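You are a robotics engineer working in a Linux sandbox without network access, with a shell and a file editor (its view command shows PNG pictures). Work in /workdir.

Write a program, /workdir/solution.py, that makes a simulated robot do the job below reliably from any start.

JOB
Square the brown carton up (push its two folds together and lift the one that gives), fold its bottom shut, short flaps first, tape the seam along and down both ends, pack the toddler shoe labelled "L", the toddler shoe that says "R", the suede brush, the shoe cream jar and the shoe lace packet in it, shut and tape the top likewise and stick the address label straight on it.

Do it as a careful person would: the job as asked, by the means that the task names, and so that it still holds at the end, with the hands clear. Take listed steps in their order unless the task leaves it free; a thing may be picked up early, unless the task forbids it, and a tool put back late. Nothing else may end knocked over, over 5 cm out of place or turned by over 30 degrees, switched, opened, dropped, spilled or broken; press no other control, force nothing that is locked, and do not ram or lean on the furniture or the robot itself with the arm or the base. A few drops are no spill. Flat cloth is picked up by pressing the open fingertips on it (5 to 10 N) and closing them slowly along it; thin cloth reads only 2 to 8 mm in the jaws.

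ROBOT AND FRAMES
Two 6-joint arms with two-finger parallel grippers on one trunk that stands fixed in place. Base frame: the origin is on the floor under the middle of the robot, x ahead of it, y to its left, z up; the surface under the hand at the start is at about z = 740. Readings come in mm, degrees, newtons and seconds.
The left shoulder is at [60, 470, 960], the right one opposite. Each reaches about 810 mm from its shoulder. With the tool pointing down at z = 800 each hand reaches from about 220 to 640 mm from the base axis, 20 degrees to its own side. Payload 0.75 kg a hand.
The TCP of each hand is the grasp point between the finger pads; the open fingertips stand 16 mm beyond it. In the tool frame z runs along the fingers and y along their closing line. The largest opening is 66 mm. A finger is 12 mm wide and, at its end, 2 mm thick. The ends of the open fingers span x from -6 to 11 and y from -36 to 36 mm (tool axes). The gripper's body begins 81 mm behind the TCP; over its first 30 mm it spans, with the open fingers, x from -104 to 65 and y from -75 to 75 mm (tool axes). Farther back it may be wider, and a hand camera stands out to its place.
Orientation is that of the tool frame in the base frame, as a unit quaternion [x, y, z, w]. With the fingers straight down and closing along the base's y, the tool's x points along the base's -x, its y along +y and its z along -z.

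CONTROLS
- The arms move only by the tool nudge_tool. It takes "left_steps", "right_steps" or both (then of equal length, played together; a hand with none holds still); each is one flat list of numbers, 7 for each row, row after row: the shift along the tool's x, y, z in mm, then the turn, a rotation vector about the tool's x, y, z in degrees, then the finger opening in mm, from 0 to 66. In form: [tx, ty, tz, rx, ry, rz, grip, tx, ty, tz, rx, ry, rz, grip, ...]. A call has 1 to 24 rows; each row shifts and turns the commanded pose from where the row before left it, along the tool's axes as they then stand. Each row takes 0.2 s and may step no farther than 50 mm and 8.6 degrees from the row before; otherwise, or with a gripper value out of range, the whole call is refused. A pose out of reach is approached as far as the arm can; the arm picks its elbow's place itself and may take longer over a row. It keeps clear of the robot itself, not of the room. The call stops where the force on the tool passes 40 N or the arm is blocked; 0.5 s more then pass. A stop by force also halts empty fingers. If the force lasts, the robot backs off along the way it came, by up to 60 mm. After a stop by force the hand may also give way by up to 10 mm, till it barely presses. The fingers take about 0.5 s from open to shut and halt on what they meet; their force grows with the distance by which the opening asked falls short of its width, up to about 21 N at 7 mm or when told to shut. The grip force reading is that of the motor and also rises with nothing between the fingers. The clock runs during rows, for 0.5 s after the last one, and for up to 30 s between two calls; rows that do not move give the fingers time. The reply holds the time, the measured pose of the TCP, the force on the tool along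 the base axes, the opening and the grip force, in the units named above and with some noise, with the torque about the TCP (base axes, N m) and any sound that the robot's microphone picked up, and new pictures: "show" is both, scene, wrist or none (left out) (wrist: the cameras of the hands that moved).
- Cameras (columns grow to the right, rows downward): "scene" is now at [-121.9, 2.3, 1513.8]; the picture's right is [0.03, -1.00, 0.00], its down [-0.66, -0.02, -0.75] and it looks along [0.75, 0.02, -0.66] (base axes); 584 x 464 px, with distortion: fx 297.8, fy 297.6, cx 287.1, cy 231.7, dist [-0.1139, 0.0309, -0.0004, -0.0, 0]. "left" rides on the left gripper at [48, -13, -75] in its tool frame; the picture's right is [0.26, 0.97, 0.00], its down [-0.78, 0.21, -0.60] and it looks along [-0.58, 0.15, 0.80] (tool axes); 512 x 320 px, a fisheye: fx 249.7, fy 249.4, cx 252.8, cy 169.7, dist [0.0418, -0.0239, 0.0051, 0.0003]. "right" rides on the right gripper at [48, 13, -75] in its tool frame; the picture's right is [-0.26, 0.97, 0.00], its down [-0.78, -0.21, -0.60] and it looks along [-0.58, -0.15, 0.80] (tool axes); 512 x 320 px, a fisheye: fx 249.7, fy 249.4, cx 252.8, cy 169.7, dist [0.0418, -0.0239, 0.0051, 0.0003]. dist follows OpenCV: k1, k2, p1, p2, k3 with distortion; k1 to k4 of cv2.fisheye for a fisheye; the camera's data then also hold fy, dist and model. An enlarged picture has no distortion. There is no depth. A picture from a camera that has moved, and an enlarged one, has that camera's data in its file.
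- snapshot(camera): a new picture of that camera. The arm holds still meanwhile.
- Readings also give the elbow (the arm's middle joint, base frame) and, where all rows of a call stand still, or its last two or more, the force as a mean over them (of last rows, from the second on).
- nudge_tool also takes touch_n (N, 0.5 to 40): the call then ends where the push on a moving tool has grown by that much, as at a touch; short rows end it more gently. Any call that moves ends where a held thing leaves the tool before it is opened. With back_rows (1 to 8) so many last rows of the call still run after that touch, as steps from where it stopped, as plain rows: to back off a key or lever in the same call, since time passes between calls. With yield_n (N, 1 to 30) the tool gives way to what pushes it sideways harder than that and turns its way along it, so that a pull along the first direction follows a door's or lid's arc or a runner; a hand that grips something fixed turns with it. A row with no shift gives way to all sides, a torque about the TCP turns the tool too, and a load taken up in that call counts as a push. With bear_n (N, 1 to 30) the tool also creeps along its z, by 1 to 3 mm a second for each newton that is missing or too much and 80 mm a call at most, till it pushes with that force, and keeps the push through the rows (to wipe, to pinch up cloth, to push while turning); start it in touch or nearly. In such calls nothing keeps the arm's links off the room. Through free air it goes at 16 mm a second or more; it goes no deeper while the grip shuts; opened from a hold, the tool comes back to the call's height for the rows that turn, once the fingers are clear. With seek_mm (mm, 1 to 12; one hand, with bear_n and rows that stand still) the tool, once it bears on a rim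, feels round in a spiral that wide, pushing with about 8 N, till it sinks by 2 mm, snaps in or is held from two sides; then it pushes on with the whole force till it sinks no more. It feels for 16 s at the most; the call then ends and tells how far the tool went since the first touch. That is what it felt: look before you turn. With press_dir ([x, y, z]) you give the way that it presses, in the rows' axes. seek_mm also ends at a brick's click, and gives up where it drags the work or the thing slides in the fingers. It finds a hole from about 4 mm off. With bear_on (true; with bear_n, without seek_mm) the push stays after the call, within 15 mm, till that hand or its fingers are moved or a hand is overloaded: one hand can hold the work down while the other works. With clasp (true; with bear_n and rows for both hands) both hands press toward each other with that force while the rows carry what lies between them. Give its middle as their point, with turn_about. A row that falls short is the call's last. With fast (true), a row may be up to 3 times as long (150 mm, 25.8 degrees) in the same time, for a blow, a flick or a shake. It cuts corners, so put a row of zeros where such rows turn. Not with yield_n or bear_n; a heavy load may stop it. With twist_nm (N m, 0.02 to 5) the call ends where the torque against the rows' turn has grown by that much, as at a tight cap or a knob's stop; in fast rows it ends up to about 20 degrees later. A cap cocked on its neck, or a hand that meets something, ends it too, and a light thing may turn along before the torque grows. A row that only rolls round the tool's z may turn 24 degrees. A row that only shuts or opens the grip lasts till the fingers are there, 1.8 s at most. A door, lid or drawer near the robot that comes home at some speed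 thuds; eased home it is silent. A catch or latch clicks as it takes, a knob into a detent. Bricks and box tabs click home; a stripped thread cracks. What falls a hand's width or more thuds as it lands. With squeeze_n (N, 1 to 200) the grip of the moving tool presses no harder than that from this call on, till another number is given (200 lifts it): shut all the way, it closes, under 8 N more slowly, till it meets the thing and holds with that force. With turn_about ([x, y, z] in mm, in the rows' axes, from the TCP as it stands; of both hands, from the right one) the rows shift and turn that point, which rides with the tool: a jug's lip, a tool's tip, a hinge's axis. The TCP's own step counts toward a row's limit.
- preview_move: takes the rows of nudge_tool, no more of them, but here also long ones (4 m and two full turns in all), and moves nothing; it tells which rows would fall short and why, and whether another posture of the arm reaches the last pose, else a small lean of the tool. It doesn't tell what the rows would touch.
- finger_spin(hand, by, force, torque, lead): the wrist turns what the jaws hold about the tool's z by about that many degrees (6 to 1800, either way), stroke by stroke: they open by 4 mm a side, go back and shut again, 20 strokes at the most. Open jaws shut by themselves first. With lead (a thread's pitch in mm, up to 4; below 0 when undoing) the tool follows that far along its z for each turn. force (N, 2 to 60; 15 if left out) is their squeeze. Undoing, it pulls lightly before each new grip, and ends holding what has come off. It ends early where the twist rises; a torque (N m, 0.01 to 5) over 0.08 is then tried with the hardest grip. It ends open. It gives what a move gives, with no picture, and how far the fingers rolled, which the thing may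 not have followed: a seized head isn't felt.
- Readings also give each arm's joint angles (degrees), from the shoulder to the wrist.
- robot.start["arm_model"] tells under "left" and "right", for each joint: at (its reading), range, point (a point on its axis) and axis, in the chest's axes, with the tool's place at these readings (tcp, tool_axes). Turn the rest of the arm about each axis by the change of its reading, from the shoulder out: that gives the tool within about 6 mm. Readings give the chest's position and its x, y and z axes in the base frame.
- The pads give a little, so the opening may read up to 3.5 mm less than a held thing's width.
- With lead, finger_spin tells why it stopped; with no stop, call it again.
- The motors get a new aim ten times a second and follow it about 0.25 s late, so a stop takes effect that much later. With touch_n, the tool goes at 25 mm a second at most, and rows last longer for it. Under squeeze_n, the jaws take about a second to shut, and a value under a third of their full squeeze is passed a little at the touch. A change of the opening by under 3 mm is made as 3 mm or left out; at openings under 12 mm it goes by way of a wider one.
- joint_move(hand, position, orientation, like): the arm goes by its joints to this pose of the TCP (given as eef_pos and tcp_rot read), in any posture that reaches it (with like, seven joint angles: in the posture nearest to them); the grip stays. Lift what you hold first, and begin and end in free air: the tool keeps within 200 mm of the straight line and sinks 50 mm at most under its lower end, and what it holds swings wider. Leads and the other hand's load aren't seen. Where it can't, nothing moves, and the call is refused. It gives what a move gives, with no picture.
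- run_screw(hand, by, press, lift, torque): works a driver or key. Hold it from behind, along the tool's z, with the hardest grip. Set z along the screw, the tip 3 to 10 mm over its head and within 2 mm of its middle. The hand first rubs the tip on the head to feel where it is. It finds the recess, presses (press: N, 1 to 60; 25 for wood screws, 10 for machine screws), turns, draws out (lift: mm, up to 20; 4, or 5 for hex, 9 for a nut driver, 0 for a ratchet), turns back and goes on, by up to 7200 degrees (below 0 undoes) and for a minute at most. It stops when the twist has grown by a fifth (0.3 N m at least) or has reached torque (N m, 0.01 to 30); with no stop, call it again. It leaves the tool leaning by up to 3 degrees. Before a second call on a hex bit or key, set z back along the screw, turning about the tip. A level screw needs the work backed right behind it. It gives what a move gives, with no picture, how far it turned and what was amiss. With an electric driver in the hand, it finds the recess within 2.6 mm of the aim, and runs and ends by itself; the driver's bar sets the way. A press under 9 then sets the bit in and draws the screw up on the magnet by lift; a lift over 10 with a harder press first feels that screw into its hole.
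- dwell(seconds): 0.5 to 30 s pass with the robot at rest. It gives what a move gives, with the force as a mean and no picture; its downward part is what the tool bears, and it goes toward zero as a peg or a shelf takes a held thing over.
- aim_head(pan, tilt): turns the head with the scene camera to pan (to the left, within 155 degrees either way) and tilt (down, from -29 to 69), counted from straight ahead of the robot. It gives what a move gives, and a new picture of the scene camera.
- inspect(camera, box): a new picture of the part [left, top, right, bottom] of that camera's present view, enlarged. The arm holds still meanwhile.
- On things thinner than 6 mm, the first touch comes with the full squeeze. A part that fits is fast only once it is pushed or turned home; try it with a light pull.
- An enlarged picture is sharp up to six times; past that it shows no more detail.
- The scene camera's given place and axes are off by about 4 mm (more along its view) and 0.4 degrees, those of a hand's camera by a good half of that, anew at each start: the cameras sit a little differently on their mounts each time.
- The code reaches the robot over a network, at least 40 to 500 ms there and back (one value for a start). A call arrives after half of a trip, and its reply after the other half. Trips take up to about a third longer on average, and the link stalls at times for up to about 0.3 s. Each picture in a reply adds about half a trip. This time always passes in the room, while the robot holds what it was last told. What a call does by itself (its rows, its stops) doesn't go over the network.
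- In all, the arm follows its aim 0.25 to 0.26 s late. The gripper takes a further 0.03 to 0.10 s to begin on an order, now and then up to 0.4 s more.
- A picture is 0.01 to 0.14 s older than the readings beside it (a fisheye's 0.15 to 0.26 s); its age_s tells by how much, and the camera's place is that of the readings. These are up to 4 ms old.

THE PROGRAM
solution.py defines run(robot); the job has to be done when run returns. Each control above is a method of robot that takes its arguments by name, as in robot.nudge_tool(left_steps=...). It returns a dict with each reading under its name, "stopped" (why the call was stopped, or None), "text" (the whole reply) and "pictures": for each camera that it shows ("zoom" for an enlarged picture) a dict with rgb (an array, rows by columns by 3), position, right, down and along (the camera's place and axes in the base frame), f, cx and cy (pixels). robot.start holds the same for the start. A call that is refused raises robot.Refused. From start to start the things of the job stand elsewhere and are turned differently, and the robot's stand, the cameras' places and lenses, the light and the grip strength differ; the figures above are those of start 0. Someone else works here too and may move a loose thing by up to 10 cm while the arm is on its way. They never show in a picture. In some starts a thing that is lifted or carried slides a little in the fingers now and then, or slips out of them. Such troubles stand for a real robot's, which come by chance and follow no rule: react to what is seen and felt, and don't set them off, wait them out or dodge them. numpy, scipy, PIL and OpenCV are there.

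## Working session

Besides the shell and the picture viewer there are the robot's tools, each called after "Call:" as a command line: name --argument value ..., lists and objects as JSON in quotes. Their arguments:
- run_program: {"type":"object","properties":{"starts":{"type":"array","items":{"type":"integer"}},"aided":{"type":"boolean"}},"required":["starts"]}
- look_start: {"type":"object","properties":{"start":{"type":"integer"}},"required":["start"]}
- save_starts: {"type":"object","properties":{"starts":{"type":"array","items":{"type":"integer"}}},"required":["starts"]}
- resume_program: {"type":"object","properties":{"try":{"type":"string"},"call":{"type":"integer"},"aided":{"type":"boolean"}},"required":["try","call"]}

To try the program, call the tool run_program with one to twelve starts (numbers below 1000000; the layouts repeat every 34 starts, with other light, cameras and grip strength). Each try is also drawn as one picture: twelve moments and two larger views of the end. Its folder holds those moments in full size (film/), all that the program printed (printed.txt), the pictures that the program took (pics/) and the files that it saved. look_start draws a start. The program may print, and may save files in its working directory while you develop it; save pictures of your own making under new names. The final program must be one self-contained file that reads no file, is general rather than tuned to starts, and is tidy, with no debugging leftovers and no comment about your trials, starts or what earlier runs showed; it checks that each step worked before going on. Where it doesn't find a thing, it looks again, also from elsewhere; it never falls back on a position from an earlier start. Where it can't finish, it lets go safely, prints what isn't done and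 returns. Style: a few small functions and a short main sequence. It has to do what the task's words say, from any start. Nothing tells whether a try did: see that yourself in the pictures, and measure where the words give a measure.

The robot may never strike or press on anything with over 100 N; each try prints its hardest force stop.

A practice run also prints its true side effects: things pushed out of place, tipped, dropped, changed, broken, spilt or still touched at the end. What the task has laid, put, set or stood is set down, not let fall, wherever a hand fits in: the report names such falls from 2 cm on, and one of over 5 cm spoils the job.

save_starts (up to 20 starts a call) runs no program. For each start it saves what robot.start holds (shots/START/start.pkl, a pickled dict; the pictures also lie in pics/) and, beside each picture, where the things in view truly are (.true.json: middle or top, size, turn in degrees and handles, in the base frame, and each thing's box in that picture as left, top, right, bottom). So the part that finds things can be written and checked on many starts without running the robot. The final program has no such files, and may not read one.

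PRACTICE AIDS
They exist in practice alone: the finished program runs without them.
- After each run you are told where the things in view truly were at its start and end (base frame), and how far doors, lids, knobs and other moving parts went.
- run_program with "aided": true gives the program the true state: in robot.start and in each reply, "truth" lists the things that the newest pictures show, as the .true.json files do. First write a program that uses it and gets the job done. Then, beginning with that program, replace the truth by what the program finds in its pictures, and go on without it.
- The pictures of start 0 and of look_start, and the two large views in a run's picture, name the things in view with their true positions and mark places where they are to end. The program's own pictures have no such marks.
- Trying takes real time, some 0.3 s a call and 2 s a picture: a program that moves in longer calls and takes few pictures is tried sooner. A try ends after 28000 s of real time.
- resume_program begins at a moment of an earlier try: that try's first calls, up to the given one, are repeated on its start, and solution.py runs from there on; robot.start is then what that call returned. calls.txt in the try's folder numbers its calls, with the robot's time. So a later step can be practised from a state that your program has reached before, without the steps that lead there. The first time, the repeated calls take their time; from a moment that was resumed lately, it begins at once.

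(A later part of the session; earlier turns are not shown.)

```bash
cd /workdir; cat dev/p1.py dev/p2.py dev/m.py
```

```text
def point(tip, az, el, roll=0):
    r = turn(UP, az) @ turn((0, 1, 0), el - 90) @ DOWN @ turn(UP, roll)
    return pose(np.asarray(tip, float) - 16 * r[:, 2], r)

def flat_frame(x, y, yaw):
    return pose((x, y, TABLE), turn(UP, yaw))

def standing(x, y, yaw, z=137):
    return pose((x, y, TABLE + z), turn(UP, yaw))

def lying(F):
    return F @ pose((0, 0, 88.5), axes((-1, 0, 0), x=UP))

def back(t, d):
    return t @ pose((0, 0, -d))

def raised(t, d):
    return shifted(t, UP * d)

def yaw_of(t):
    return np.degrees(np.arctan2(t[1, 0], t[0, 0]))

def flap_tip(wall, a, r, along=0, off=6):
    d, h = (120, 47) if wall % 180 else (85, 50.5)
    s, c = np.sin(np.radians(a)), np.cos(np.radians(a))
    return turn(UP, wall) @ vec(d - r * s + off * c, along, h + r * c + off * s)

def flaps(g, tag=''):
    def one(t):
        n=t['name'][13:].replace(' flap','').replace('back','K').replace('front','F').replace('left','L').replace('right','R').replace(' bottom','b').replace(' top','t').replace(' wall','w')
        return f"{n}={t['now']:.0f}" if 'now' in t else f"{n}{[int(x) for x in t.get('centre',t.get('top'))]} y{t['yaw']:.0f} t{t.get('tilt')}"
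    log('    ',g.calls,tag,g.last['time_s'],' '.join(sorted(one(t) for t in g.truth('carton') if not (abs(t.get('now',9))<1 and 'top' in t['name']))))

def true_lying(g, guess):
    t = [t for t in g.truth('carton') if t['name'] == 'brown carton']
    return flat_frame(*t[0]['centre'][:2], t[0]['yaw'] + 90) if t else guess

def true_standing(g, guess):
    g.call('aim_head', pan=0, tilt=52); flaps(g)
    t = g.truth('carton inside')
    if not t: return guess
    yaw = yaw_of(guess)
    W = pose((*t[0]['top'][:2], guess[2, 3]), turn(UP, yaw + (t[0]['yaw'] + 90 - yaw + 90) % 180 - 90))
    note(g, W)
    return W

PINCH = pose((86.75, -20, 95), turn((1, 0, 0), -25)) @ pose((0, 0, 16), axes(-UP, x=(0, 1, 0)))

def stand(g, C, W):
    A = standing(W[0, 3] + 15, W[1, 3] + 30, 15)
    def K(s):
        k = blend(C, A, s)
        low = min(at(k, (x, y, z))[2] for x in (-88.5, 88.5) for z in (-137, 0) for y in (-123, 123))
        return raised(k, TABLE + min(200 * s, 20) - low)
    way = [K(s) @ PINCH for s in np.linspace(0.1, 1, 10)] + [raised(blend(A, W, s), 20) @ PINCH for s in np.linspace(0.2, 1, 5)]
    T = C @ PINCH
    go(g, 'left', [shifted(back(T, 70), C[:3, 1] * 100 + UP * 110), back(T, 70), T] + way)
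    g.move(left=back(T, 65), grip=40, rest=1); g.settle('left')
    g.move(left=T, rest=1); g.settle('left')
    g.jaws('left', 0, rest=2); g.say('left')
    g.move(left=way, speed=100, rest=1); g.settle('left')
    g.move(left=raised(W, -4) @ PINCH, speed=40, rest=2)
    g.jaws('left', 30, rest=2)
    g.move(left=[back(g.L.aim, 80), shifted(back(g.L.aim, 80), vec(0, 150, 30))])

def sink_shorts(g, W):
    def P(wall, a):
        return W @ point(flap_tip(wall, a, np.interp(a, [60, 140], [62, 50]), 20 if wall == 270 else -20, 5), 0, 68)
    for wall in (270, 90):
        arc = [P(wall, a) for a in range(36, 129, 9)]
        if wall == 270: go(g, 'right', [shifted(back(arc[0], 45), -W[:3, 0] * 40)] + arc)
        g.move(right=[back(arc[0], 30), arc[0]], grip=0); g.settle('right')
        g.move(right=arc, speed=50, rest=12, show='scene'); flaps(g, wall)
        g.move(right=[back(P(wall, 100), 30), back(P(wall, 60), 60)], speed=80, rest=1, show='scene'); flaps(g, 'free')
    g.move(right=shifted(back(g.R.aim, 30), -W[:3, 0] * 90))

def wedge(W, s, h, lean=0, t=-15):
    return W @ pose((t, s, 47 + h), turn((1, 0, 0), -lean)) @ point((0, 0, 0), 180, 75)

def right_fold(W, a, press=14):
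    return W @ point(flap_tip(180, a, 86.4, 82, 2) + UP * (8 - press), 25, np.interp(a, [15, 55, 95], [10, 24, 40])) @ pose((0, 0, 20))

def left_fold(W, a, press=14):
    return W @ point(flap_tip(0, a, 86.4, 45, 2) + UP * (8 - press), 190, np.interp(a, [15, 90], [10, 22]), 180) @ pose((0, 0, 20))

def fold_right_long(g, W):
    E = lambda a, p=14: right_fold(W, a, p)
    way = [wedge(W, 90, 150, 30), wedge(W, 10, 60, 14), wedge(W, 0, 15)]
    go(g, 'right', [raised(back(E(0), 90), 50), E(0, -15)] + [E(a) for a in range(0, 96, 10)])
    go(g, 'left', way + [wedge(W, 0, -35)])
    g.move(left=way, grip=66); g.settle('left')
    g.move(left=wedge(W, 0, -34), speed=30, rest=1, show='scene'); flaps(g, 'wedge')
    g.move(right=E(0, -15), grip=0); g.settle('right')
    g.move(right=[E(a) for a in (0, 5, 10, 15, 22, 30, 38, 45)], speed=35, rest=1, show='scene'); flaps(g, 45)
    g.jaws('left', 20, rest=2)
    g.move(left=way[::-1] + [shifted(way[0], W[:3, 0] * 200)])
    g.move(right=[E(a) for a in range(55, 96, 10)], speed=45, rest=5, show='scene'); flaps(g, 90)
    g.move(right=[E(70, -10), E(50, -30)], rest=2)

def fold_left_long(g, W):
    R = lambda a, dz=0: W @ point(flap_tip(180, a, 58, 45, 5) + UP * dz, 25, 45)
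    E = lambda a, p=14: left_fold(W, a, p)
    go(g, 'left', [raised(back(E(0), 90), 50), E(0, -15)] + [E(a) for a in range(0, 91, 10)])
    g.move(right=[raised(g.R.aim, 25), R(40, 45)]); g.settle('right')
    g.move(left=E(0, -15), right=R(40, 15), grip=0); g.settle('right', 'left'); g.say('right'); g.say('left')
    g.move(right=[R(a) for a in range(40, 91, 10)] + [R(90, -10)], speed=45, rest=1)
    g.move(left=[E(a) for a in (0, 5, 10, 15, 22, 30, 38, 45, 60, 75, 90)], speed=35, rest=1, show='scene'); g.say('left'); flaps(g)
    g.move(right=back(raised(g.R.aim, 40), 60), rest=1)

def on_gun(rho):
    return point((-45 + 12 * np.cos(np.radians(rho)), -15, -1 - 12 * np.sin(np.radians(rho))), 0, rho, 180)

def gun_at(W, s, h, phi, t=0):
    c, n = np.cos(np.radians(phi)), np.sin(np.radians(phi))
    x, y = vec(0, -n, -c), vec(0, -c, n)
    return W @ pose((t, s, 54 + h), np.c_[x, y, np.cross(x, y)]) @ pose((-142, 51.5, 1))

def gunrel(g):
    for t in g.truth('tape gun'):
        I = inv(g.R.tcp @ inv(g.mem['hold']))
        c, h = at(I, t['centre']), at(I, t['handles'][0])
        return c, c + 1.5 * (c - h + (-94, -17, 0))

def gun_way(G, W, H, yaw):
    nose = vec(148, -52, -29)
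    def tilted(a):
        k = pose(r=turn(UP, yaw * min(a / 16, 1))) @ G
        slide = k[:3, 0] * 230 * (np.cos(np.radians(a)) - 1)
        k = k @ pose(r=turn((0, 1, 0), a))
        return shifted(k, at(G, nose) + slide - at(k, nose)) @ H
    up = [tilted(a) for a in np.linspace(0, 56, 15)]
    end = gun_at(W, -185, 10, 12) @ H
    mid = blend(up[-1], end, 0.5)
    return up, [raised(up[-1], 25), raised(mid, 35), end]

def take_gun(g, G, W, rho=55):
    H = g.mem['hold'] = on_gun(rho)
    for yaw in (0, -10, -20, -30, -40):
        up, way = gun_way(G, W, H, yaw)
        r = room(-1, up + densely(way)); log('   yaw', yaw, r, path_postures(-1, up + densely(way))[0][1][::3].round().astype(int).tolist() if r > -99 else '')
        if r > 11: break
    T = up[0]
    go(g, 'right', [raised(back(T, 40), 60), T] + up + densely(way))
    g.move(right=raised(back(T, 40), 10), grip=45); g.settle('right')
    g.move(right=T, speed=60, rest=1); g.settle('right')
    g.jaws('right', 0, rest=2)
    g.move(right=up, speed=80, spin=25, rest=1, show='scene'); log('   gun', g.R.width, gunrel(g))
    g.R.burden = vec(*at(inv(H), (25, 0, -4)), 4)
    g.move(right=way, speed=100, spin=30, rest=1, show='scene'); log('   gun', g.R.width, gunrel(g))
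    nose = gunrel(g)[1] if abs(gunrel(g)[1][2]) < 60 else vec(0, 0, 0)
    g.mem['hold'] = on_gun(rho + nose[2] / 3.3)

def tape(g, W):
    T = lambda s, h, phi, t=0: gun_at(W, s, h, phi, t) @ g.mem['hold']
    look = lambda s, h=0: g.zoom(at(W, (0, s, 54 + h)), 90)
    def step(*keys, speed=30):
        g.move(right=[T(*k) for k in keys], speed=speed, spin=20, rest=1, show='scene')
        p = at(inv(W) @ g.R.tcp @ inv(g.mem['hold']), (142, -51.5, -1)) - (0, 0, 54)
        log('  #', g.calls, keys[-1], 'roller t,s,h', p, 'F', W[:3, :3].T @ g.R.force, 'w', g.R.width, 'q3', g.R.joints[2], gunrel(g))
    if 'half' not in g.mem:
        step((-165, -50, 8), speed=80); g.settle('right')
        step((-98, -50, 8), (-98, -5, 8), (-98, 14, 10), (-85, 4, 14), (-15, 4, 16))
        L = lambda h: W @ point((55, -10, 54 + h), 185, 30, 180)
        g.move(left=[raised(g.L.aim, 35), L(25)]); g.move(left=L(-14), speed=40, rest=1); flaps(g)
        g.mem['half'] = 1; g.mark('half')
    step((60, 4, 20), (122, 4, 28), (156, 10, 38), speed=40)
    step((156, -18, 58)); look(120, -20)
    step((102, -20, 60)); look(120, -20)
    step((102, -60, 60)); look(120, -40)
    g.mark('down')
    step((140, -58, 60), (144, -78, 50)); look(120, -40)
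    step((136, -80, 20))
    step((175, -70, 25), (170, 30, 10), (60, 60, 10), speed=80); look(90, -20); flaps(g)
    g.mem.pop('half')
def put_gun(g, G, W, yaw):
    H = g.mem['hold']
    up, way = gun_way(G, W, H, yaw)
    g.move(right=[raised(way[-1], 70), way[1], way[0]], speed=120, spin=35); g.settle('right')
    g.move(right=up[-1], speed=50)
    g.R.burden = np.zeros(4)
    g.move(right=up[::-1], speed=80, spin=25, rest=1, show='scene'); g.tell('gun')
    g.jaws('right', 45, rest=2)
    g.move(right=[raised(back(up[0], 40), 10), raised(back(up[0], 40), 100)], show='scene'); g.tell('gun')

def flip(g, W, goal, squeeze=12, low=28):
    def K(psi):
        k = blend(W, pose((*goal[:2, 3], W[2, 3]), goal[:3, :3]), np.interp(psi, [20, 140], [0, 1]))
        return raised(k @ pose((0, 0, -low)), np.interp(psi, [0, 12, 40, 140, 168, 180], [0, 45, 72, 72, 30, 2 * low - 83 + 18]))
    def hand(side, psi, gap):
        if side < 0:
            return K(psi) @ point((-88.5 - gap, 0, 12), 0, 28)
        return K(psi) @ pose(r=turn((1, 0, 0), psi)) @ point((88.5 + gap, 0, 0), 180, np.interp(psi, [0, 90, 180], [17, 0, -13]), 180)
    both = lambda f: {h: f(s) for h, s in SIDE.items()}
    arc = [0, 4, 8, 12] + list(range(20, 165, 10)) + [168, 174, 180]
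    for h, s in SIDE.items():
        go(g, h, [raised(hand(s, 0, 50), 130), hand(s, 0, 25)] + [hand(s, a, 0) for a in arc])
    g.move(**both(lambda s: hand(s, 0, 20)), grip={'left': 66, 'right': 0}, rest=1); g.settle(*SIDE)
    g.move(**both(lambda s: hand(s, 0, -squeeze)), speed=25, rest=1, show='scene'); g.say('left'); g.say('right'); flaps(g)
    for part in (arc[1:12], arc[12:]):
        g.move(**both(lambda s: [hand(s, a, -squeeze) for a in part]), speed=70, spin=30, show='scene'); g.say('left'); g.say('right'); flaps(g)
    g.move(**both(lambda s: raised(hand(s, 180, -squeeze), -20)), speed=30, rest=1, show='scene'); g.say('left'); g.say('right'); flaps(g)
    g.move(**both(lambda s: raised(hand(s, 180, 25), -16)), speed=30)
    g.move(**both(lambda s: raised(hand(s, 180, 60), 160)), show='scene'); flaps(g)

def true_upright(g, guess):
    W = true_standing(g, guess)
    t = g.truth('carton inside')
    if not t:
        t = [t for t in g.truth('carton') if t['name'] == 'brown carton'][0]
        yaw = yaw_of(guess); yaw += (t['yaw'] + 90 - yaw + 90) % 180 - 90
        W = standing(*t['centre'][:2], yaw) @ pose((86.7, 0, 0))
    return standing(*W[:2, 3], yaw_of(W), 54)

GOODS = dict(shoe=(130, 56, 44), brush=(95, 34, 28), jar=(52, 52, 38), packet=(75, 40, 22))

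def grasp(kind, lean):
    tip = dict(shoe=(-22, 0, 16), brush=(-14, 0, 8)).get(kind, (0, 0, 7))
    return point(tip, 0, 90 - lean)

def pack(g, W, kind, I, t, s, tilt, lean):
    _, w, h = GOODS[kind]
    turns = range(0, 360, 20) if kind == 'jar' else (0, 180)
    def score(c):
        T = I @ pose(r=turn(UP, c[0])) @ grasp(kind, c[1])
        return min(room(1, densely([T, raised(T, 70)])), 18) - abs(c[1] - lean) * 0.4
    c = max(((a, l) for a in turns for l in range(lean - 15, lean + 21, 5)), key=score); log(kind, c, score(c))
    T = I @ pose(r=turn(UP, c[0])) @ grasp(kind, c[1])
    lift = w / 2 * abs(np.sin(np.radians(tilt))) + 45 * abs(np.sin(np.radians(c[1] - lean)))
    P = W @ pose((t, s, -47 + lift), turn((0, 1, 0), tilt) @ turn(UP, -90)) @ grasp(kind, lean)
    E = W @ pose((t / 3, s / 3, 165), turn((0, 1, 0), tilt / 3) @ turn(UP, -90)) @ grasp(kind, lean + 10)
    down = [E, raised(P, 95), P]
    go(g, 'left', densely([raised(T, 70), T]))
    g.move(left=raised(T, 55), grip=66, rest=1); g.settle('left'); g.snap('left')
    g.move(left=T, speed=80, rest=1); g.settle('left')
    g.jaws('left', 0, rest=2); g.say('left', kind)
    g.move(left=raised(T, 70), rest=1, show='wrist'); g.tell(kind)
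    wide = g.L.width + 12
    S = pose(shoulder(1))
    go(g, 'left', [S @ pose(r=turn(UP, 35)) @ inv(S) @ d for d in densely(down)])
    go(g, 'left', densely(down))
    g.move(left=raised(P, 95), speed=100, rest=1); g.settle('left'); g.say('left'); g.snap('left')
    g.move(left=raised(P, 20), speed=100, rest=1); g.settle('left')
    g.move(left=P, speed=40, rest=1, show='scene'); g.say('left'); g.tell(kind)
    g.jaws('left', min(wide, 66), rest=2)
    g.move(left=down[1::-1], speed=120, show='scene'); g.tell(kind); flaps(g)
    go(g, 'left', [S @ pose(r=turn(UP, 35)) @ inv(S) @ E])

def true_item(g, word, k=0):
    t = g.truth(word)[k]
    return pose((*t['centre'][:2], TABLE), turn(UP, t['yaw']))

def rake(g, kind, I, pull=110):
    l, w, h = GOODS[kind]
    d = I[:3, 3] - shoulder(1); az = np.degrees(np.arctan2(d[1], d[0])); u = turn(UP, az)[:, 0]
    depth = l / 2 * abs(u @ I[:3, 0]) + w / 2 * abs(u @ I[:3, 1])
    tip = I[:3, 3] + u * (depth + 22) + UP * 8
    for el in range(80, 30, -3):
        T = point(tip, az, el)
        if room(1, [T, raised(T, 60)]) > 8: break
    T = point(tip + u * h / np.tan(np.radians(el)) * 0.6, az, el - 4)
    log('rake el', el)
    go(g, 'left', [raised(T, 80), T])
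    g.move(left=raised(T, 40), grip=50); g.settle('left')
    g.move(left=T, speed=50, rest=1); g.say('left')
    U = point(tip - u * pull, az, min(el + 22, 82))
    g.move(left=U, speed=70, rest=1, show='scene'); g.say('left'); g.tell(kind)
    g.move(left=[shifted(U, u * 8 + UP * 10), raised(U, 130)], show='scene'); g.tell(kind)
def main(g):
    W = true_standing(g, standing(379, -30, 64)); note(g, W, {k: 90 for k in ('+x', '-x', '+y', '-y')})
    goal = standing(375, 10, 64, 54)
    flip(g, W, goal)
    W = true_upright(g, goal); note(g, W, {}, {k: 90 for k in ('+x', '-x', '+y', '-y')})
    g.move(right=shifted(g.R.aim, vec(0, -120, 30)))
    g.mark('flipped')
    item = lambda x, y, yaw: pose((x, y, TABLE), turn(UP, yaw))
    g.zoom(vec(371, 385, 760), 90)
    pack(g, W, 'shoe', item(371, 385, 0), -35, 45, 17, 3)
    pack(g, W, 'brush', item(504, 268, -34), 43, -66, -21, 22)
    pack(g, W, 'jar', item(558, 453, 0), -46, -56, 24, 22)
    g.mark('three')
    rake(g, 'packet', item(610, 263, -82))
    rake(g, 'shoe', item(669, 396, -71))
```

```bash
cd /workdir; cat tools/b.py tools/l.sh tools/dry.py | head -150; cat tools/col.py | head -60
```

```text
"""b.py exp.py [run mark]: build solution.py from the dev parts"""
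import sys,pickle,glob,os,io
parts=['dev/kin.py','dev/base.py']+[p for p in sys.argv[1].split(',')]
src='\n'.join(open('/workdir/'+p).read() for p in parts)
st=None
if len(sys.argv)>2:
    d=glob.glob('/workdir/runs/%03d_*'%int(sys.argv[2]))[0]
    S=pickle.load(open(d+'/states.pkl','rb')); st=S[sys.argv[3]]
    class U(pickle.Unpickler):
        def find_class(s,m,n):
            try: return super().find_class(m,n)
            except Exception: return type(n,(),{})
    n=U(io.BytesIO(st)).load()['calls']; print(os.path.basename(d),'call',n)
open('/workdir/solution.py','w').write(src+'\nSTATE = %r\n'%st)
compile(src,'s','exec')
os.system('python3 /workdir/tools/dry.py '+(f'{sys.argv[2]} {n}' if st else ''))
#!/bin/bash
# l.sh [cols scale pattern]: log and montage of the last run
cd /workdir; d=$(ls -d runs/* | sort -t/ -k2 -n | tail -1); echo $d; date +%T; cut -c1-260 $d/log.txt 2>/dev/null
rm -f v/a.png
if [ -n "$1" ]; then python3 tools/mont.py v/a.png $1 $2 $(ls $d/pics/*${3}.png | grep -v /000_) 2>/dev/null; fi
"""dry.py [run call]: run solution.py on a purely kinematic robot (reach check)"""
import sys,os,runpy,tempfile,pickle,copy
sys.path.insert(0,'/workdir/tools')
from t import *
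import col
class Fake:
    class Refused(Exception): pass
    def __init__(s,start):
        s.start=start; s.r=copy.deepcopy({k:v for k,v in start.items() if k!='pictures'}); s.pics=pickle.load(open('/workdir/shots/12/start.pkl','rb'))['pictures']
        s.T={h:pose(start[h+'_eef_pos'],Rot.from_quat(start[h+'_tcp_rot']).as_matrix()) for h in ('left','right')}
    def set(s,h,T,near=None):
        side=1 if h=='left' else -1
        near=np.delete(s.r[h+'_joint angles'] if near is None else near,2)
        qs=[near+(q-near+180)%360-180 for q in arm_postures(side,T)]
        s.T[h]=T
        if not qs: print('UNREACHABLE',h,T[:3,3]); return
        q=min(qs,key=lambda q:abs(q-near).sum())
        if np.abs(q-near).max()>20: print('JUMP',h,near,q)
        s.r[h+'_joint angles']=list(np.insert(q,2,0)); s.r[h+'_eef_pos']=list(T[:3,3]); s.r[h+'_tcp_rot']=list(Rot.from_matrix(T[:3,:3]).as_quat())
    def out(s,**k):
        s.r['stopped']=None; s.r['text']=''
        return dict(copy.deepcopy(s.r),pictures=dict(s.pics,zoom=s.pics['scene']))
    def nudge_tool(s,**k):
        for h in ('left','right'):
            rows=np.reshape(k.get(h+'_steps',[]),(-1,7))
            for r in rows:
                assert np.linalg.norm(r[:3])<=50 and np.linalg.norm(r[3:6])<=8.6,('ROW',h,r)
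                s.set(h,s.T[h]@pose(r[:3],from_rotvec(r[3:6]))); s.r[h+'_gripper_width']=r[6]
        s.pair()
        s.r['time_s']+=0.5+0.2*max(len(k.get(h+'_steps',[])) for h in ('left','right'))/7
        return s.out()
    world={}
    def pair(s):
        T=s.T['left']
        if np.linalg.norm(T[:3,3]-s.T['right'][:3,3])>420: return
        B={n:col.slab(T,P.min(0),P.max(0)) for n,P in col.gripper(s.r['left_gripper_width']).items()}
        n=col.near(s.T['right'],s.r['right_gripper_width'],B,20)
        if n: print('HANDS',T[:3,3].round(),s.T['right'][:3,3].round(),n[:3])
    def joint_move(s,hand,position,orientation,like):
        side=1 if hand=='left' else -1
        a,b=np.delete(s.r[hand+'_joint angles'],2),np.delete(like,2); worst={}
        B=dict(col.room(),**(col.carton(*s.world['carton']) if 'carton' in s.world else {}))
        o='left' if side<0 else 'right'
        B['other']=col.slab(s.T[o],vec(-105,-75,-225),vec(65,75,-60))
        for u in np.linspace(0,1,15):
            T=arm_frames(side,a+u*(b-a))[-1]
            for d,n,k in col.near(T,s.r[hand+'_gripper_width'],B,30):
                if d<worst.get(k[:4],(99,))[0]: worst[k[:4]]=(d,n,round(u,1))
        if worst: print('SWEEP',hand,np.round(position),worst)
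        s.set(hand,pose(position,Rot.from_quat(orientation).as_matrix()),like); s.r['time_s']+=3; return s.out()
    def __getattr__(s,n): return lambda **k: s.out()
ns=runpy.run_path('/workdir/solution.py')
if len(sys.argv)>2:
    start=[t for t in trace(int(sys.argv[1])) if t['n']==int(sys.argv[2])][0]['r']
else:
    start=pickle.load(open('/workdir/shots/%s/start.pkl'%(sys.argv[1] if len(sys.argv)>1 else 12),'rb'))
os.chdir(tempfile.mkdtemp())
try: ns['run'](Fake(start)); print('dry ok')
except Exception as e:
    import traceback; tb=traceback.extract_tb(e.__traceback__); print('DRY FAIL',repr(e),[ (f.lineno,f.line[:100]) for f in tb if 'solution' in f.filename][1:3])
L=open('log.txt').read()
print(L if os.environ.get('V') else ' '.join(l.strip() for l in L.split('\n') if 'room' in l))
"""gripper point cloud against boxes"""
import sys; sys.path.insert(0,'/workdir/tools')
from t import *
def _box(x,y,z,step=6):
    g=[np.linspace(a,b,max(2,int((b-a)/step)+1)) for a,b in (x,y,z)]
    P=np.stack(np.meshgrid(*g,indexing='ij'),-1).reshape(-1,3)
    m=np.zeros(len(P),bool)
    for i,(a,b) in enumerate((x,y,z)): m|=(P[:,i]==a)|(P[:,i]==b)
    return P[m]
_C={}
def gripper(w):
    w=round(w)
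    if w in _C: return _C[w]
    f=[]
    for z in np.arange(4,-82,-4.):
        s=min((16-z)/81,1)
        for sy in (1,-1):
            for x in np.linspace(-1,1,5)*(6+16*s):
                for y in (w/2+7*s*0,w/2+2+26*s): f.append((x,sy*y,z))
    _C[w]=dict(finger=np.array(f),rail=_box((-22,22),(-75,75),(-108,-81)),cam=_box((20,65),(-26,26),(-100,-70)),d405=_box((-105,-20),(-23,23),(-150,-98)),motor=_box((-28,28),(-32,32),(-225,-108),10))
    return _C[w]
def slab(T,lo,hi): 
    lo,hi=np.minimum(lo,hi),np.maximum(lo,hi); return (T@pose((lo+hi)/2),(hi-lo)/2)
def carton(C,up=None,down=None):
    """boxes of a square carton; up/down: dict of flap angles by '+x','-x','+y','-y'"""
    B={}
    for n,az,d,half,ln,hz in (('+x',0,85,117.5,86.4,50.5),('+y',90,120,82,82.5,47),('-x',180,85,117.5,86.4,50.5),('-y',270,120,82,82.5,47)):
        W=C@pose(r=turn(UP,az))@pose((d,0,0))
        B['wall'+n]=slab(W,vec(0,-half-2.5,-50.5),vec(3.5,half+2.5,50.5))
        for s,A,tag in ((1,up,'up'),(-1,down,'dn')):
            a=(A or {}).get(n,0)
            if a is None: continue
            B[tag+n]=slab(W@pose((0,0,s*hz),turn((0,1,0),-s*a)),vec(0,-half,0),vec(3.5,half,s*ln))
    return B
def room(): return dict(table=slab(pose(),vec(245,-600,700),vec(930,560,740)),stand=slab(pose(),vec(-300,-620,700),vec(195,620,833)))
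def dist(P,box):
    q=np.abs(at(inv(box[0]),P))-box[1]
    return float((np.linalg.norm(np.maximum(q,0),axis=1)+np.minimum(q.max(1),0)).min())
def near(T,w,B,lim=15):
    out=[]
    for n,P in gripper(w).items():
        P=at(T,P)
        for b,box in B.items():
            d=dist(P,box)
            if d<lim: out.append((round(d),n,b))
    return sorted(out)
def point(tip, az, el, roll=0):
    r = turn(UP, az) @ turn((0, 1, 0), el - 90) @ axes(-UP, x=(-1, 0, 0)) @ turn(UP, roll)
    return pose(np.asarray(tip, float) - 16 * r[:, 2], r)
```

```bash
cd /workdir; cat dev/j1.py dev/j3.py; cat runs/033_start12/solution.py 2>/dev/null | tail -30; ls runs/054_start12 runs/054_start12/pics | head -60; tail -30 runs/054_start12/log.txt
```

```text
def point(tip, az, el, roll=0):
    r = turn(UP, az) @ turn((0, 1, 0), el - 90) @ DOWN @ turn(UP, roll)
    return pose(np.asarray(tip, float) - 16 * r[:, 2], r)

def flat_frame(x, y, yaw):
    return pose((x, y, TABLE), turn(UP, yaw))

def back(t, d):
    return t @ pose((0, 0, -d))

def square(g, F):
    stop = F @ point((-15, 122, -2), -90, 62, -90)
    def fold(a, gap=0):
        c, s = np.cos(np.radians(a)), np.sin(np.radians(a))
        return F @ point((-15, -116 - 170 * c - gap, max(172 * s - 4, 7)), 90 - 40 * s, 68 - 20 * s, 90 - 40 * s)
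    arc = [fold(a) for a in range(4, 81, 4)]
    go(g, 'left', [shifted(stop, UP * 200), stop])
    go(g, 'right', [shifted(fold(0, 14), UP * 200), fold(0, 14)] + arc)
    out = at(F, (0, 8, 0)) - F[:3, 3]
    g.move(left=shifted(stop, out + UP * 25), right=shifted(fold(0, 16), UP * 20), grip=0); g.settle('left', 'right')
    g.move(left=shifted(stop, out), right=fold(0, 16), speed=30, rest=1); g.settle('right'); g.say('left')
    g.move(left=stop, right=fold(0, -2), speed=20, rest=1); g.say('left'); g.say('right'); g.tell('wall')
    for k in range(4):
        g.move(right=arc[k+1], speed=40, rest=1); g.say('left'); g.say('right'); walls(g)
    g.move(right=arc[5:], speed=70, rest=1); g.say('left'); g.say('right'); g.tell('carton')
    top = lambda y, z: F @ point((0, y, z), -60, 62)
    g.move(left=[shifted(stop, 4 * out + UP * 40), shifted(stop, 9 * out + UP * 150), F @ point((0, 150, 240), -75, 62, -45), top(-20, 220)], grip=0); g.settle('left'); g.tell('carton')
    g.move(left=top(-20, 163), speed=30, rest=1); g.say('left'); g.tell('carton')
    g.move(left=top(22, 165), right=[fold(85), fold(88)], speed=40, rest=1); g.say('left'); g.tell('carton')
    return F @ pose((0, 0, 88.5), axes((-1, 0, 0), x=UP))

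def flaps(g,tag=''):
    def one(t):
        n=t['name'][13:].replace(' flap','').replace('back','K').replace('front','F').replace('left','L').replace('right','R').replace(' bottom','b').replace(' top','t').replace(' wall','w')
        return f"{n}={t['now']:.0f}" if 'now' in t else f"{n}{[int(x) for x in t.get('centre',t.get('top'))]} y{t['yaw']:.0f} t{t.get('tilt')}"
    log('    ',tag,g.last['time_s'],' '.join(sorted(one(t) for t in g.truth('carton') if not (abs(t.get('now',9))<1 and 'top' in t['name']))))

def true_lying(g, guess):
    t = [t for t in g.truth('carton') if t['name'] == 'brown carton']
    return flat_frame(*t[0]['centre'][:2], t[0]['yaw'] + 90) if t else guess

def true_standing(g, guess):
    g.call('aim_head', pan=0, tilt=52); flaps(g)
    t = g.truth('carton inside')
    if not t: return guess
    yaw = np.degrees(np.arctan2(guess[1, 0], guess[0, 0]))
    return pose((*t[0]['top'][:2], guess[2, 3]), turn(UP, yaw + (t[0]['yaw'] + 90 - yaw + 90) % 180 - 90))

def lying(F):
    return F @ pose((0, 0, 88.5), axes((-1, 0, 0), x=UP))

def fold_lying(g, F, hand):
    s, C = SIDE[hand], lying(F)
    def P(a):
        return pose(flap_tip(C, 90 * s, a, np.interp(a, [30, 105], [66, 56]), 0)[:3, 3], F[:3, :3]) @ point((0, 0, 0), -s * np.interp(a, [0, 105], [70, 42]), 24)
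    arc = [P(a) for a in range(-15, 106, 10)]
    away = C[:3, 1] * 50 * s
    go(g, hand, [shifted(arc[0], away + UP * 30)] + arc)
    g.move(**{hand: arc[0]}, grip=0); g.settle(hand)
    g.move(**{hand: arc}, speed=40, rest=1, show='scene'); g.say(hand); flaps(g)
    g.settle(hand, tries=1); g.snap('scene'); g.say(hand); flaps(g)
    g.move(**{hand: [P(60), P(10), shifted(P(0), away * 2 + UP * 140)]}, rest=1, show='scene'); flaps(g)

def press_top(F, hand, y, z):
    return F @ point((0, y, z), -60 * SIDE[hand], 62, -90)

    s, C = SIDE[hand], lying(F)
    def P(a):
        return pose(flap_tip(C, 90 * s, a, np.interp(a, [30, 105], [66, 56]), 0)[:3, 3], F[:3, :3]) @ point((0, 0, 0), -s * np.interp(a, [0, 105], [70, 42]), 24)
    arc = [P(a) for a in range(-15, 106, 10)]
    away = C[:3, 1] * 50 * s
    go(g, hand, [shifted(arc[0], away + UP * 30)] + arc)
    g.move(**{hand: arc[0]}, grip=0); g.settle(hand)
    g.move(**{hand: arc}, speed=40, rest=1, show='scene'); g.say(hand); flaps(g)
    g.settle(hand, tries=1); g.snap('scene'); g.say(hand); flaps(g)
    g.move(**{hand: [P(60), P(10), shifted(P(0), away * 2 + UP * 140)]}, rest=1, show='scene'); flaps(g)

def press_top(F, hand, y, z):
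    return F @ point((0, y, z), -60 * SIDE[hand], 62, -90)

def main(g):
    F = true_lying(g, flat_frame(447, 102, -1)); C = lying(F); note(g, C)
    g.move(right=shifted(g.R.aim, C[:3, 1] * -50), left=shifted(g.L.aim, -UP * 7 - C[:3, 1] * 4), rest=1); g.say('left')
    fold_lying(g, F, 'right')
    g.mark('right')
    F = true_lying(g, F); C = lying(F); note(g, C)
    go(g, 'right', [press_top(F, 'right', -150, 260), press_top(F, 'right', -70, 220)])
    g.move(right=press_top(F, 'right', -70, 200)); g.settle('right')
    g.move(right=press_top(F, 'right', -66, 156), speed=40, rest=1); g.say('right')
    g.move(left=[shifted(g.L.aim, UP * 60), shifted(g.L.aim, UP * 80 + C[:3, 1] * 160 + C[:3, 2] * 80)], show='scene'); flaps(g)
    fold_lying(g, F, 'left')
    g.move(right=[shifted(g.R.aim, UP * 60), shifted(g.R.aim, UP * 100 - C[:3, 1] * 160)], show='scene', rest=1); flaps(g)
    g.zoom(F[:3, 3] + UP * 80, 180)
    g.mark('left')

STATE = b'\x80\x04\x95\x92\n\x00\x00\x00\x00\x00\x00}\x94(\x8c\x03arm\x94}\x94(\x8c\x04left\x94}\x94(\x8c\x04hand\x94h\x03\x8c\x04side\x94K\x01\x8c\x04zero\x94\x8c\x16numpy._core.multiarray\x94\x8c\x0c_reconstruct\x94\x93\x94\x8c\x05numpy\x94\x8c\x07ndarray\x94\x93\x94K\x00\x85\x94C\x01b\x94\x87\x94R\x94(K\x01K\x06\x85\x94h\x0b\x8c\x05dtype\x94\x93\x94\x8c\x02f8\x94\x89\x88\x87\x94R\x94(K\x03\x8c\x01<\x94NNNJ\xff\xff\xff\xffJ\xff\xff\xff\xffK\x00t\x94b\x89C0\x00\x00\x00\x00\x00\x00\xe0\xbf\x9a\x99\x99\x99\x99\x99\xc9?\x00\x00\x00\x00\x00\x00\xe0\xbf\x9a\x99\x99\x99\x99\x99\x01@\x00\x00\x00\x00\x00\x00\x08@ffffff\xf6\xbf\x94t\x94b\x8c\x05shift\x94h\nh\rK\x00\x85\x94h\x0f\x87\x94R\x94(K\x01K\x03\x85\x94h\x17\x89C\x18333333\x1d@\xcd\xcc\xcc\xcc\xcc\xcc\x0c@\x9a\x99\x99\x99\x99\x99\xc9\xbf\x94t\x94b\x8c\x04grip\x94K\x00\x8c\x03raw\x94h\nh\rK\x00\x85\x94h\x0f\x87\x94R\x94(K\x01K\x04K\x04\x86\x94h\x17\x89C\x80\xc8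,#\xb8A\xfb\xd9\xbf\xa0\xd0\x87G0\x97\xeb?\x84\xc29\x9e\nd\xd3?33333K{@0z\x96n\x12\xe0\xe7?\xee)A"\xe1!\xe0?\x929\xc3\xb8(\xd6\xdb\xbffffff\x86]@\xc0\xb9\xdf\xe8a\xe3\xe0\xbfH9\xe7\x8e\xf5U\xa9?\xb6\xa8\xe9Jn"\xeb\xbf33333K\x8d@\x00\x00\x00\x00\x00\x00\x00\x00\x00\x00\x00\x00\x00\x00\x00\x00\x00\x00\x00\x00\x00\x00\x00\x00\x00\x00\x00\x00\x00\x00\xf0?\x94t\x94b\x8c\x06joints\x94h\nh\rK\x00\x85\x94h\x0f\x87\x94R\x94(K\x01K\x06\x85\x94h\x17\x89C033333\xf3C@\x00\x00\x00\x00\x00\x000@\xcd\xcc\xcc\xcc\xcc\xacX@333333,@\x00\x00\x00\x00\x00\x80A@fffff\xe6=\xc0\x94t\x94b\x8c\x05force\x94h\nh\rK\x00\x85\x94h\x0f\x87\x94R\x94(K\x01K\x03\x85\x94h\x17\x89C\x18\xcd\xcc\xcc\xcc\xcc\xcc\x0c@ffffff\x16\xc0\xcd\xcc\xcc\xcc\xcc\xcc(@\x94t\x94b\x8c\x05width\x94G\x00\x00\x00\x00\x00\x00\x00\x00\x8c\x04sent\x94h\nh\rK\x00\x85\x94h\x0f\x87\x94R\x94(K\x01K\x04K\x04\x86\x94h\x17\x89C\x80O;\x82w\x06g\xda\xbf0\xd8\xe5kT\x7f\xeb?\xca\xc0\x96\xcb\x06Z\xd3?\x8cr\xfc\x02\x10Z{@\x93K\xf9A\xb7\xfd\xe7?\xacm\xfa\xa2=H\xe0?\x89S\xf7T;\x14\xdb\xbf\xb7\xa3\xb2\xfc\x82\xb2^@z\xb2j\x83\xc2\x8e\xe0\xbfi\xb2\x97\xa2\xa0\xb2\xaa?",s\xcc\x17U\xeb\xbf\x95\xc6\x0f\xb2~8\x8d@\x00\x00\x00\x00\x00\x00\x00\x00\x00\x00\x00\x00\x00\x00\x00\x00\x00\x00\x00\x00\x00\x00\x00\x00\x00\x00\x00\x00\x00\x00\xf0?\x94t\x94b\x8c\x01q\x94h\nh\rK\x00\x85\x94h\x0f\x87\x94R\x94(K\x01K\x06\x85\x94h\x17\x89C0@\xeb\xb4\x97^\xdeC@\x18\x00\x15\xc7@X1@X\x8e\x01\x18\xd9\xc3X@\xe0\xa0\xce\xf9\x9b\x9e*@0\xc9\xa3r\xc5\xbeA@\x90\x80\xfcU\xc9\\=\xc0\x94t\x94b\x8c\x03aim\x94h\nh\rK\x00\x85\x94h\x0f\x87\x94R\x94(K\x01K\x04K\x04\x86\x94h\x17\x89C\x80\x0c\'mO\x1bA\xdc\xbf\xaaLX\xe8z\xb6\xeb?}P$t\xd2\x0b\xce?_\xb7\x17[\xe8S{@I\xf1\xb5\xdb\rx\xe8?\x02\x00\x00\x00\x00\x00\xe0?\x83+.6P\x05\xda\xbf\\q\xb1\x81*\x10`@yP$t\xd2\x0b\xde\xbf\x00\x00\x00\x00\x00\x00\x00\x00\x08\'mO\x1bA\xec\xbf\x9c\xb4=m\x04\xb9\x8c@\x00\x00\x00\x00\x00\x00\x00\x00\x00\x00\x00\x00\x00\x00\x00\x00\x00\x00\x00\x00\x00\x00\x00\x00\x00\x00\x00\x00\x00\x00\xf0?\x94t\x94b\x8c\x04drag\x94h\nh\rK\x00\x85\x94h\x0f\x87\x94R\x94(K\x01K\x06\x85\x94h\x17\x89C0\x00\x00\x00\x00\x00\x00\xf0\xbf\x00\x00\x00\x00\x00\x00\xf0\xbf\x00\x00\x00\x00\x00\x00\xf0?\x00\x00\x00\x00\x00\x00\xf0?\x00\x00\x00\x00\x00\x00\xf0\xbf\x00\x00\x00\x00\x00\x00\xf0\xbf\x94t\x94b\x8c\x04trim\x94h\nh\rK\x00\x85\x94h\x0f\x87\x94R\x94(K\x01K\x06\x85\x94h\x17\x89C0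 \xf9\x8f\xe4A6\x90?\x1d\xf0\x10\xa3\xde\xea\xbf\xbf\x8cul\xa6\xf3E\xd7\xbf\xfe\x899\x0e\xaf\x90\xb0\xbf\xa9\xe5\x0e\xf7]+\xce?gj\x85\x8a\xce(\xbc?\x94t\x94bu\x8c\x05right\x94}\x94(h\x05h]h\x06J\xff\xff\xff\xffh\x07h\nh\rK\x00\x85\x94h\x0f\x87\x94R\x94(K\x01K\x06\x85\x94h\x17\x89C0\x9a\x99\x99\x99\x99\x99\xe9?333333\xd3?\x9a\x99\x99\x99\x99\x99\xb9\xbfffffff\x02\xc0\x00\x00\x00\x00\x00\x00\xf0\xbf\x00\x00\x00\x00\x00\x00\xf0?\x94t\x94bh\x1ch\nh\rK\x00\x85\x94h\x0f\x87\x94R\x94(K\x01K\x03\x85\x94h\x17\x89C\x18ffffff\n\xc0\x00\x00\x00\x00\x00\x00\xf0?333333\xe3?\x94t\x94bh#K\x00h$h\nh\rK\x00\x85\x94h\x0f\x87\x94R\x94(K\x01K\x04K\x04\x86\x94h\x17\x89C\x80K|\xf0ye\x1b\xed\xbf\xf0\xc8\x92\t\xd8\x00\xb6\xbf(\x03Y\x84D\x04\xda?\x00\x00\x00\x00\x00hz@c\x8f_r\xf47\xc2?]d-\x0c\xdcY\xeb?\x95V\xc2Y\xd3\xf2\xdf?\x9a\x99\x99\x99\x99\x99C\xc0\x96\xa3C\xb5\xa1\xfb\xd8\xbfA7\xa2q\xb1a\xe0?\xc5\x0b\x1d`\xa2|\xe8\xbf\xcd\xcc\xcc\xcc\xccl\x8c@\x00\x00\x00\x00\x00\x00\x00\x00\x00\x00\x00\x00\x00\x00\x00\x00\x00\x00\x00\x00\x00\x00\x00\x00\x00\x00\x00\x00\x00\x00\xf0?\x94t\x94bh+h\nh\rK\x00\x85\x94h\x0f\x87\x94R\x94(K\x01K\x06\x85\x94h\x17\x89C0\xcd\xcc\xcc\xcc\xcc\xccH@\x00\x00\x00\x00\x00\x807@33333\x13X@\x9a\x99\x99\x99\x99\x99\x01@3333334@\x9a\x99\x99\x99\x99\xd9H@\x94t\x94bh2h\nh\rK\x00\x85\x94h\x0f\x87\x94R\x94(K\x01K\x03\x85\x94h\x17\x89C\x18\x9a\x99\x99\x99\x99\x99\x15\xc0\x9a\x99\x99\x99\x99\x99 \xc0\x9a\x99\x99\x99\x99\x99\xc9\xbf\x94t\x94bh9G\x00\x00\x00\x00\x00\x00\x00\x00h:h\nh\rK\x00\x85\x94h\x0f\x87\x94R\x94(K\x01K\x04K\x04\x86\x94h\x17\x89C\x80\xbb\xd0\xff\xc3\x89\xe6\xec\xbf8\x19\x8d\xa8\xf2c\xb8\xbfQ\x1d\x83R\xf5\xca\xda?^&\xbe\x9df\x89z@\xf4p<\xab\x8d\xa9\xc2?\xe5\xbad\x8f\x89+\xeb?\xee6p\xdd\xa9?\xe0?\x90J\x8d\xfa\xc6eA\xc0:\x07\xe8\xc8R\xd8\xd9\xbfc\x8f4:\xc8\xa0\xe0?\x98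 d\xa0\n\x18\xe8\xbf\xcc]\x94"\x13\xb0\x8c@\x00\x00\x00\x00\x00\x00\x00\x00\x00\x00\x00\x00\x00\x00\x00\x00\x00\x00\x00\x00\x00\x00\x00\x00\x00\x00\x00\x00\x00\x00\xf0?\x94t\x94bhAh\nh\rK\x00\x85\x94h\x0f\x87\x94R\x94(K\x01K\x06\x85\x94h\x17\x89C0\\\xb7\xb3K\xd8\xe3H@h\xa7>\xb5\xc1\xbc6@\xa4\x0b\xa4I\xdb\xf9W@\x00\xb9\xc4\x93\x11\xb1\xf2?`{\xe8x\xf7,4@\x88\x83\x89D\xd1@I@\x94t\x94bhHh\nh\rK\x00\x85\x94h\x0f\x87\x94R\x94(K\x01K\x04K\x04\x86\x94h\x17\x89C\x80\x1e\xd1+\x9b\xf9\x9b\xec\xbf\xda{{\x93v-\xc0\xbf\xb8\xd7\xfa\xf7\xaa\x81\xdb?\xa1\x14 T\xf91z@\xda{{\x93v-\xc0?=\xe8\xa5h\x08-\xeb?\x19$"\xa2\x97g\xe0?0^ L\x9f">\xc0\xb8\xd7\xfa\xf7\xaa\x81\xdb\xbf\x19$"\xa2\x97g\xe0?]\xb9\xd1\x03\x02\xc9\xe7\xbf\xce\\WrM\xbe\x8c@\x00\x00\x00\x00\x00\x00\x00\x00\x00\x00\x00\x00\x00\x00\x00\x00\x00\x00\x00\x00\x00\x00\x00\x00\x00\x00\x00\x00\x00\x00\xf0?\x94t\x94bhOh\nh\rK\x00\x85\x94h\x0f\x87\x94R\x94(K\x01K\x06\x85\x94h\x17\x89C0\x00\x00\x00\x00\x00\x00\xf0?\x80\xfd\xff\xff\xff\xff\xef?\x00\x00\x00\x00\x00\x00\xf0\xbf\x00\x00\x00\x00\x00\x00\xf0\xbf\x00\x00\x00\x00\x00\x00\xf0?\x00\x00\x00\x00\x00\x00\xf0?\x94t\x94bhVh\nh\rK\x00\x85\x94h\x0f\x87\x94R\x94(K\x01K\x06\x85\x94h\x17\x89C0\x12-X\x83eA\xd5\xbe\xac\x1fo\x04\rWp\xbf\xe9GO\x14\xfdNt\xbf\x9cS\xda\x9c\x8a\x00c\xbf\x15\x88"\xdf\r\x17i?@c\xc8\xe2\xa4\xadf?\x94t\x94buu\x8c\x03mem\x94}\x94\x8c\x05scene\x94}\x94(\x8c\x08position\x94h\nh\rK\x00\x85\x94h\x0f\x87\x94R\x94(K\x01K\x03\x85\x94h\x17\x89C\x1833333c`\xc0\x00\x00\x00\x00\x00\x00\x00\x80\x00\x00\x00\x00\x00j\x97@\x94t\x94b\x8c\x05right\x94h\nh\rK\x00\x85\x94h\x0f\x87\x94R\x94(K\x01K\x03\x85\x94h\x17\x89C\x18-C\x1c\xeb\xe26:\xbf\x00\x00\x00\x00\x00\x00\xf0\xbf\x00\x00\x00\x00\x00\x00\x00\x00\x94t\x94b\x8c\x04down\x94h\nh\rK\x00\x85\x94h\x0f\x87\x94R\x94(K\x01K\x03\x85\x94h\x17\x89C\x18D\xfa\xed\xeb\xc09\xe9\xbfa2U0*\xa93?r\xf9\x0f\xe9\xb7\xaf\xe3\xbf\x94t\x94b\x8c\x05along\x94h\nh\rK\x00\x85\x94h\x0f\x87\x94R\x94(K\x01K\x03\x85\x94h\x17\x89C\x18r\xf9\x0f\xe9\xb7\xaf\xe3?-C\x1c\xeb\xe26*\xbfD\xfa\xed\xeb\xc09\xe9\xbf\x94t\x94b\x8c\x01f\x94G@u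;33333\x8c\x02cx\x94G@q\xf1\x99\x99\x99\x99\x9a\x8c\x02cy\x94G@l\xf6fffff\x8c\x02fy\x94G@u8\x00\x00\x00\x00\x00\x8c\x04dist\x94h\nh\rK\x00\x85\x94h\x0f\x87\x94R\x94(K\x01K\x05\x85\x94h\x17\x89C(\xb8\xaf\x03\xe7\x8c(\xbd\xbf\x15\x1d\xc9\xe5?\xa4\x9f?-C\x1c\xeb\xe26:\xbf\x00\x00\x00\x00\x00\x00\x00\x80\x00\x00\x00\x00\x00\x00\x00\x00\x94t\x94b\x8c\x05model\x94\x8c\x06radial\x94\x8c\x05age_s\x94G?\x91hr\xb0 \xc4\x9cus\x8c\x05calls\x94K\x14u.'
runs/054_start12:
calls.txt
film
film.png
log.txt
pics
printed.txt
solution.py
states.pkl
trace.pkl

runs/054_start12/pics:
198_scene.json
198_scene.png
199_scene.json
199_scene.png
205_scene.json
205_scene.png
206_scene.json
206_scene.png
207_scene.json
207_scene.png
208_scene.json
208_scene.png
210_scene.json
210_scene.png
211_scene.json
211_scene.png
213_zoom.json
213_zoom.png
216_left.json
216_left.png
221_left.json
221_left.png
228_left.json
228_left.png
232_scene.json
232_scene.png
234_scene.json
234_scene.png
239_left.json
239_left.png
243_left.json
243_left.png
248_left.json
248_left.png
253_scene.json
253_scene.png
255_scene.json
255_scene.png
261_left.json
261_left.png
266_left.json
266_left.png
272_left.json
272_left.png
277_scene.json
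277_scene.png
279_scene.json
279_scene.png
    suede brush [458, 14, 774] y-27 t22
    suede brush [460, 17, 762] y-25 t1
     210  423.1 Fb=90 Kb=90 Kt=1 Kw=92 Lt=-2 Lw=88 Rt=-1 Rw=88 [344, -67, 792] y153 t90 inside[383, 10, 748] y153 tNone
   room left [39, 22] from [ 64.  26.  75. -30.  57.  48.] to [ 27.  26.  74. -28.  60.  45.] end [ 27.  26.  74. -28.  60.  45.]
jar (20, 22) 18.0
   room left [19, 12] from [ 29.  25.  77. -30.  56.  48.] to [  6.  27. 101. -17.  33.  39.] end [  6.  35. 102. -24.  24.  46.]
#220 jar l [552 452 760] off [-0.7  1.4 -2. ] [0.3 0.1 0.4] F [-3  1  2] w 48.9 q [  7  35 105 -28  20  50]
    shoe cream jar [563, 452, 831] y-73 t1
   room left [19, -24] from [  7.  25. 104. -20.  30.  42.] to [ 25.  25.  76. -16.  49.  44.] end [18. 50. 72. 19. 29. 18.]
   room left [19, -24] from [ 26.  24.  78. -18.  46.  47.] to [ 60.  25.  76. -16.  49.  44.] end [53. 50. 72. 19. 29. 18.]
#226  l [413 -47 871] off [-0.3 -0.3 -1.2] [0.1 0.2 0.4] F [-4  7  0] w 48.9 q [54 41 70 12 36 27]
#231  l [413 -46 779] off [-0.2  0.6  1.6] [ 0.  -0.1 -0.2] F [-4  4  4] w 48.9 q [54 50 73 17 25 20]
    shoe cream jar [421, -50, 781] y-119 t25
    shoe cream jar [424, -57, 766] y-100 t1
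     233  455.8 Fb=90 Kt=1 Kw=92 Lt=-2 Lw=88 Rt=-1 Rw=88 [344, -67, 792] y153 t90 inside[383, 10, 748] y153 tNone
   room left [40, 10] from [ 61.  25.  76. -18.  46.  47.] to [ 25.  25.  76. -16.  49.  44.] end [ 25.  25.  76. -16.  49.  44.]
== mark three call 234 t 457.6
rake el 71
   room left [10, -5] from [ 26.  24.  78. -18.  46.  47.] to [21. 52. 51.  0. 54.  0.] end [21. 59. 53.  0. 44.  0.]
#237  l [660 244 761] off [-2.7  0.2 -2.1] [ 0.   0.7 -0.3] F [-8  3  4] w 49.9 q [22 58 57 -2 40  2]
#238  l [561 280 765] off [ 1.8 -2.   1. ] [-0.  -0.2 -0. ] F [10 -3 -4] w 49.9 q [22 44 80 -2 45  2]
    shoe lace packet [542, 297, 751] y-80 t0
    shoe lace packet [541, 298, 751] y-80 t0
rake el 53
   room left [6, -5] from [22. 33. 75. -2. 62.  2.] to [ 7. 55. 52.  0. 32.  0.] end [ 7. 64. 51.  0. 24.  0.]
#244  l [752 387 765] off [-1.   1.2  4.9] [-0.1 -0.1  0.5] F [-12   2   4] w 49.9 q [ 8 61 56 -4 19  3]
#245  l [628 401 767] off [-2.6 -0.   3.8] [ 0.1  0.1 -0.3] F [ 8 -2 -5] w 49.9 q [ 8 47 76 -2 40  2]
    shoe cream jar [424, -57, 766] y-100 t1 shoe lace packet [541, 298, 751] y-80 t0 toddler shoe [342, -10, 769] y-24 t5 toddler shoe [597, 417, 762] y-102 t0
    shoe cream jar [424, -57, 766] y-100 t1 shoe lace packet [541, 298, 751] y-80 t0 toddler shoe [342, -10, 769] y-24 t5 toddler shoe [596, 417, 762] y-102 t0
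== mark end call 246 t 479.0
```

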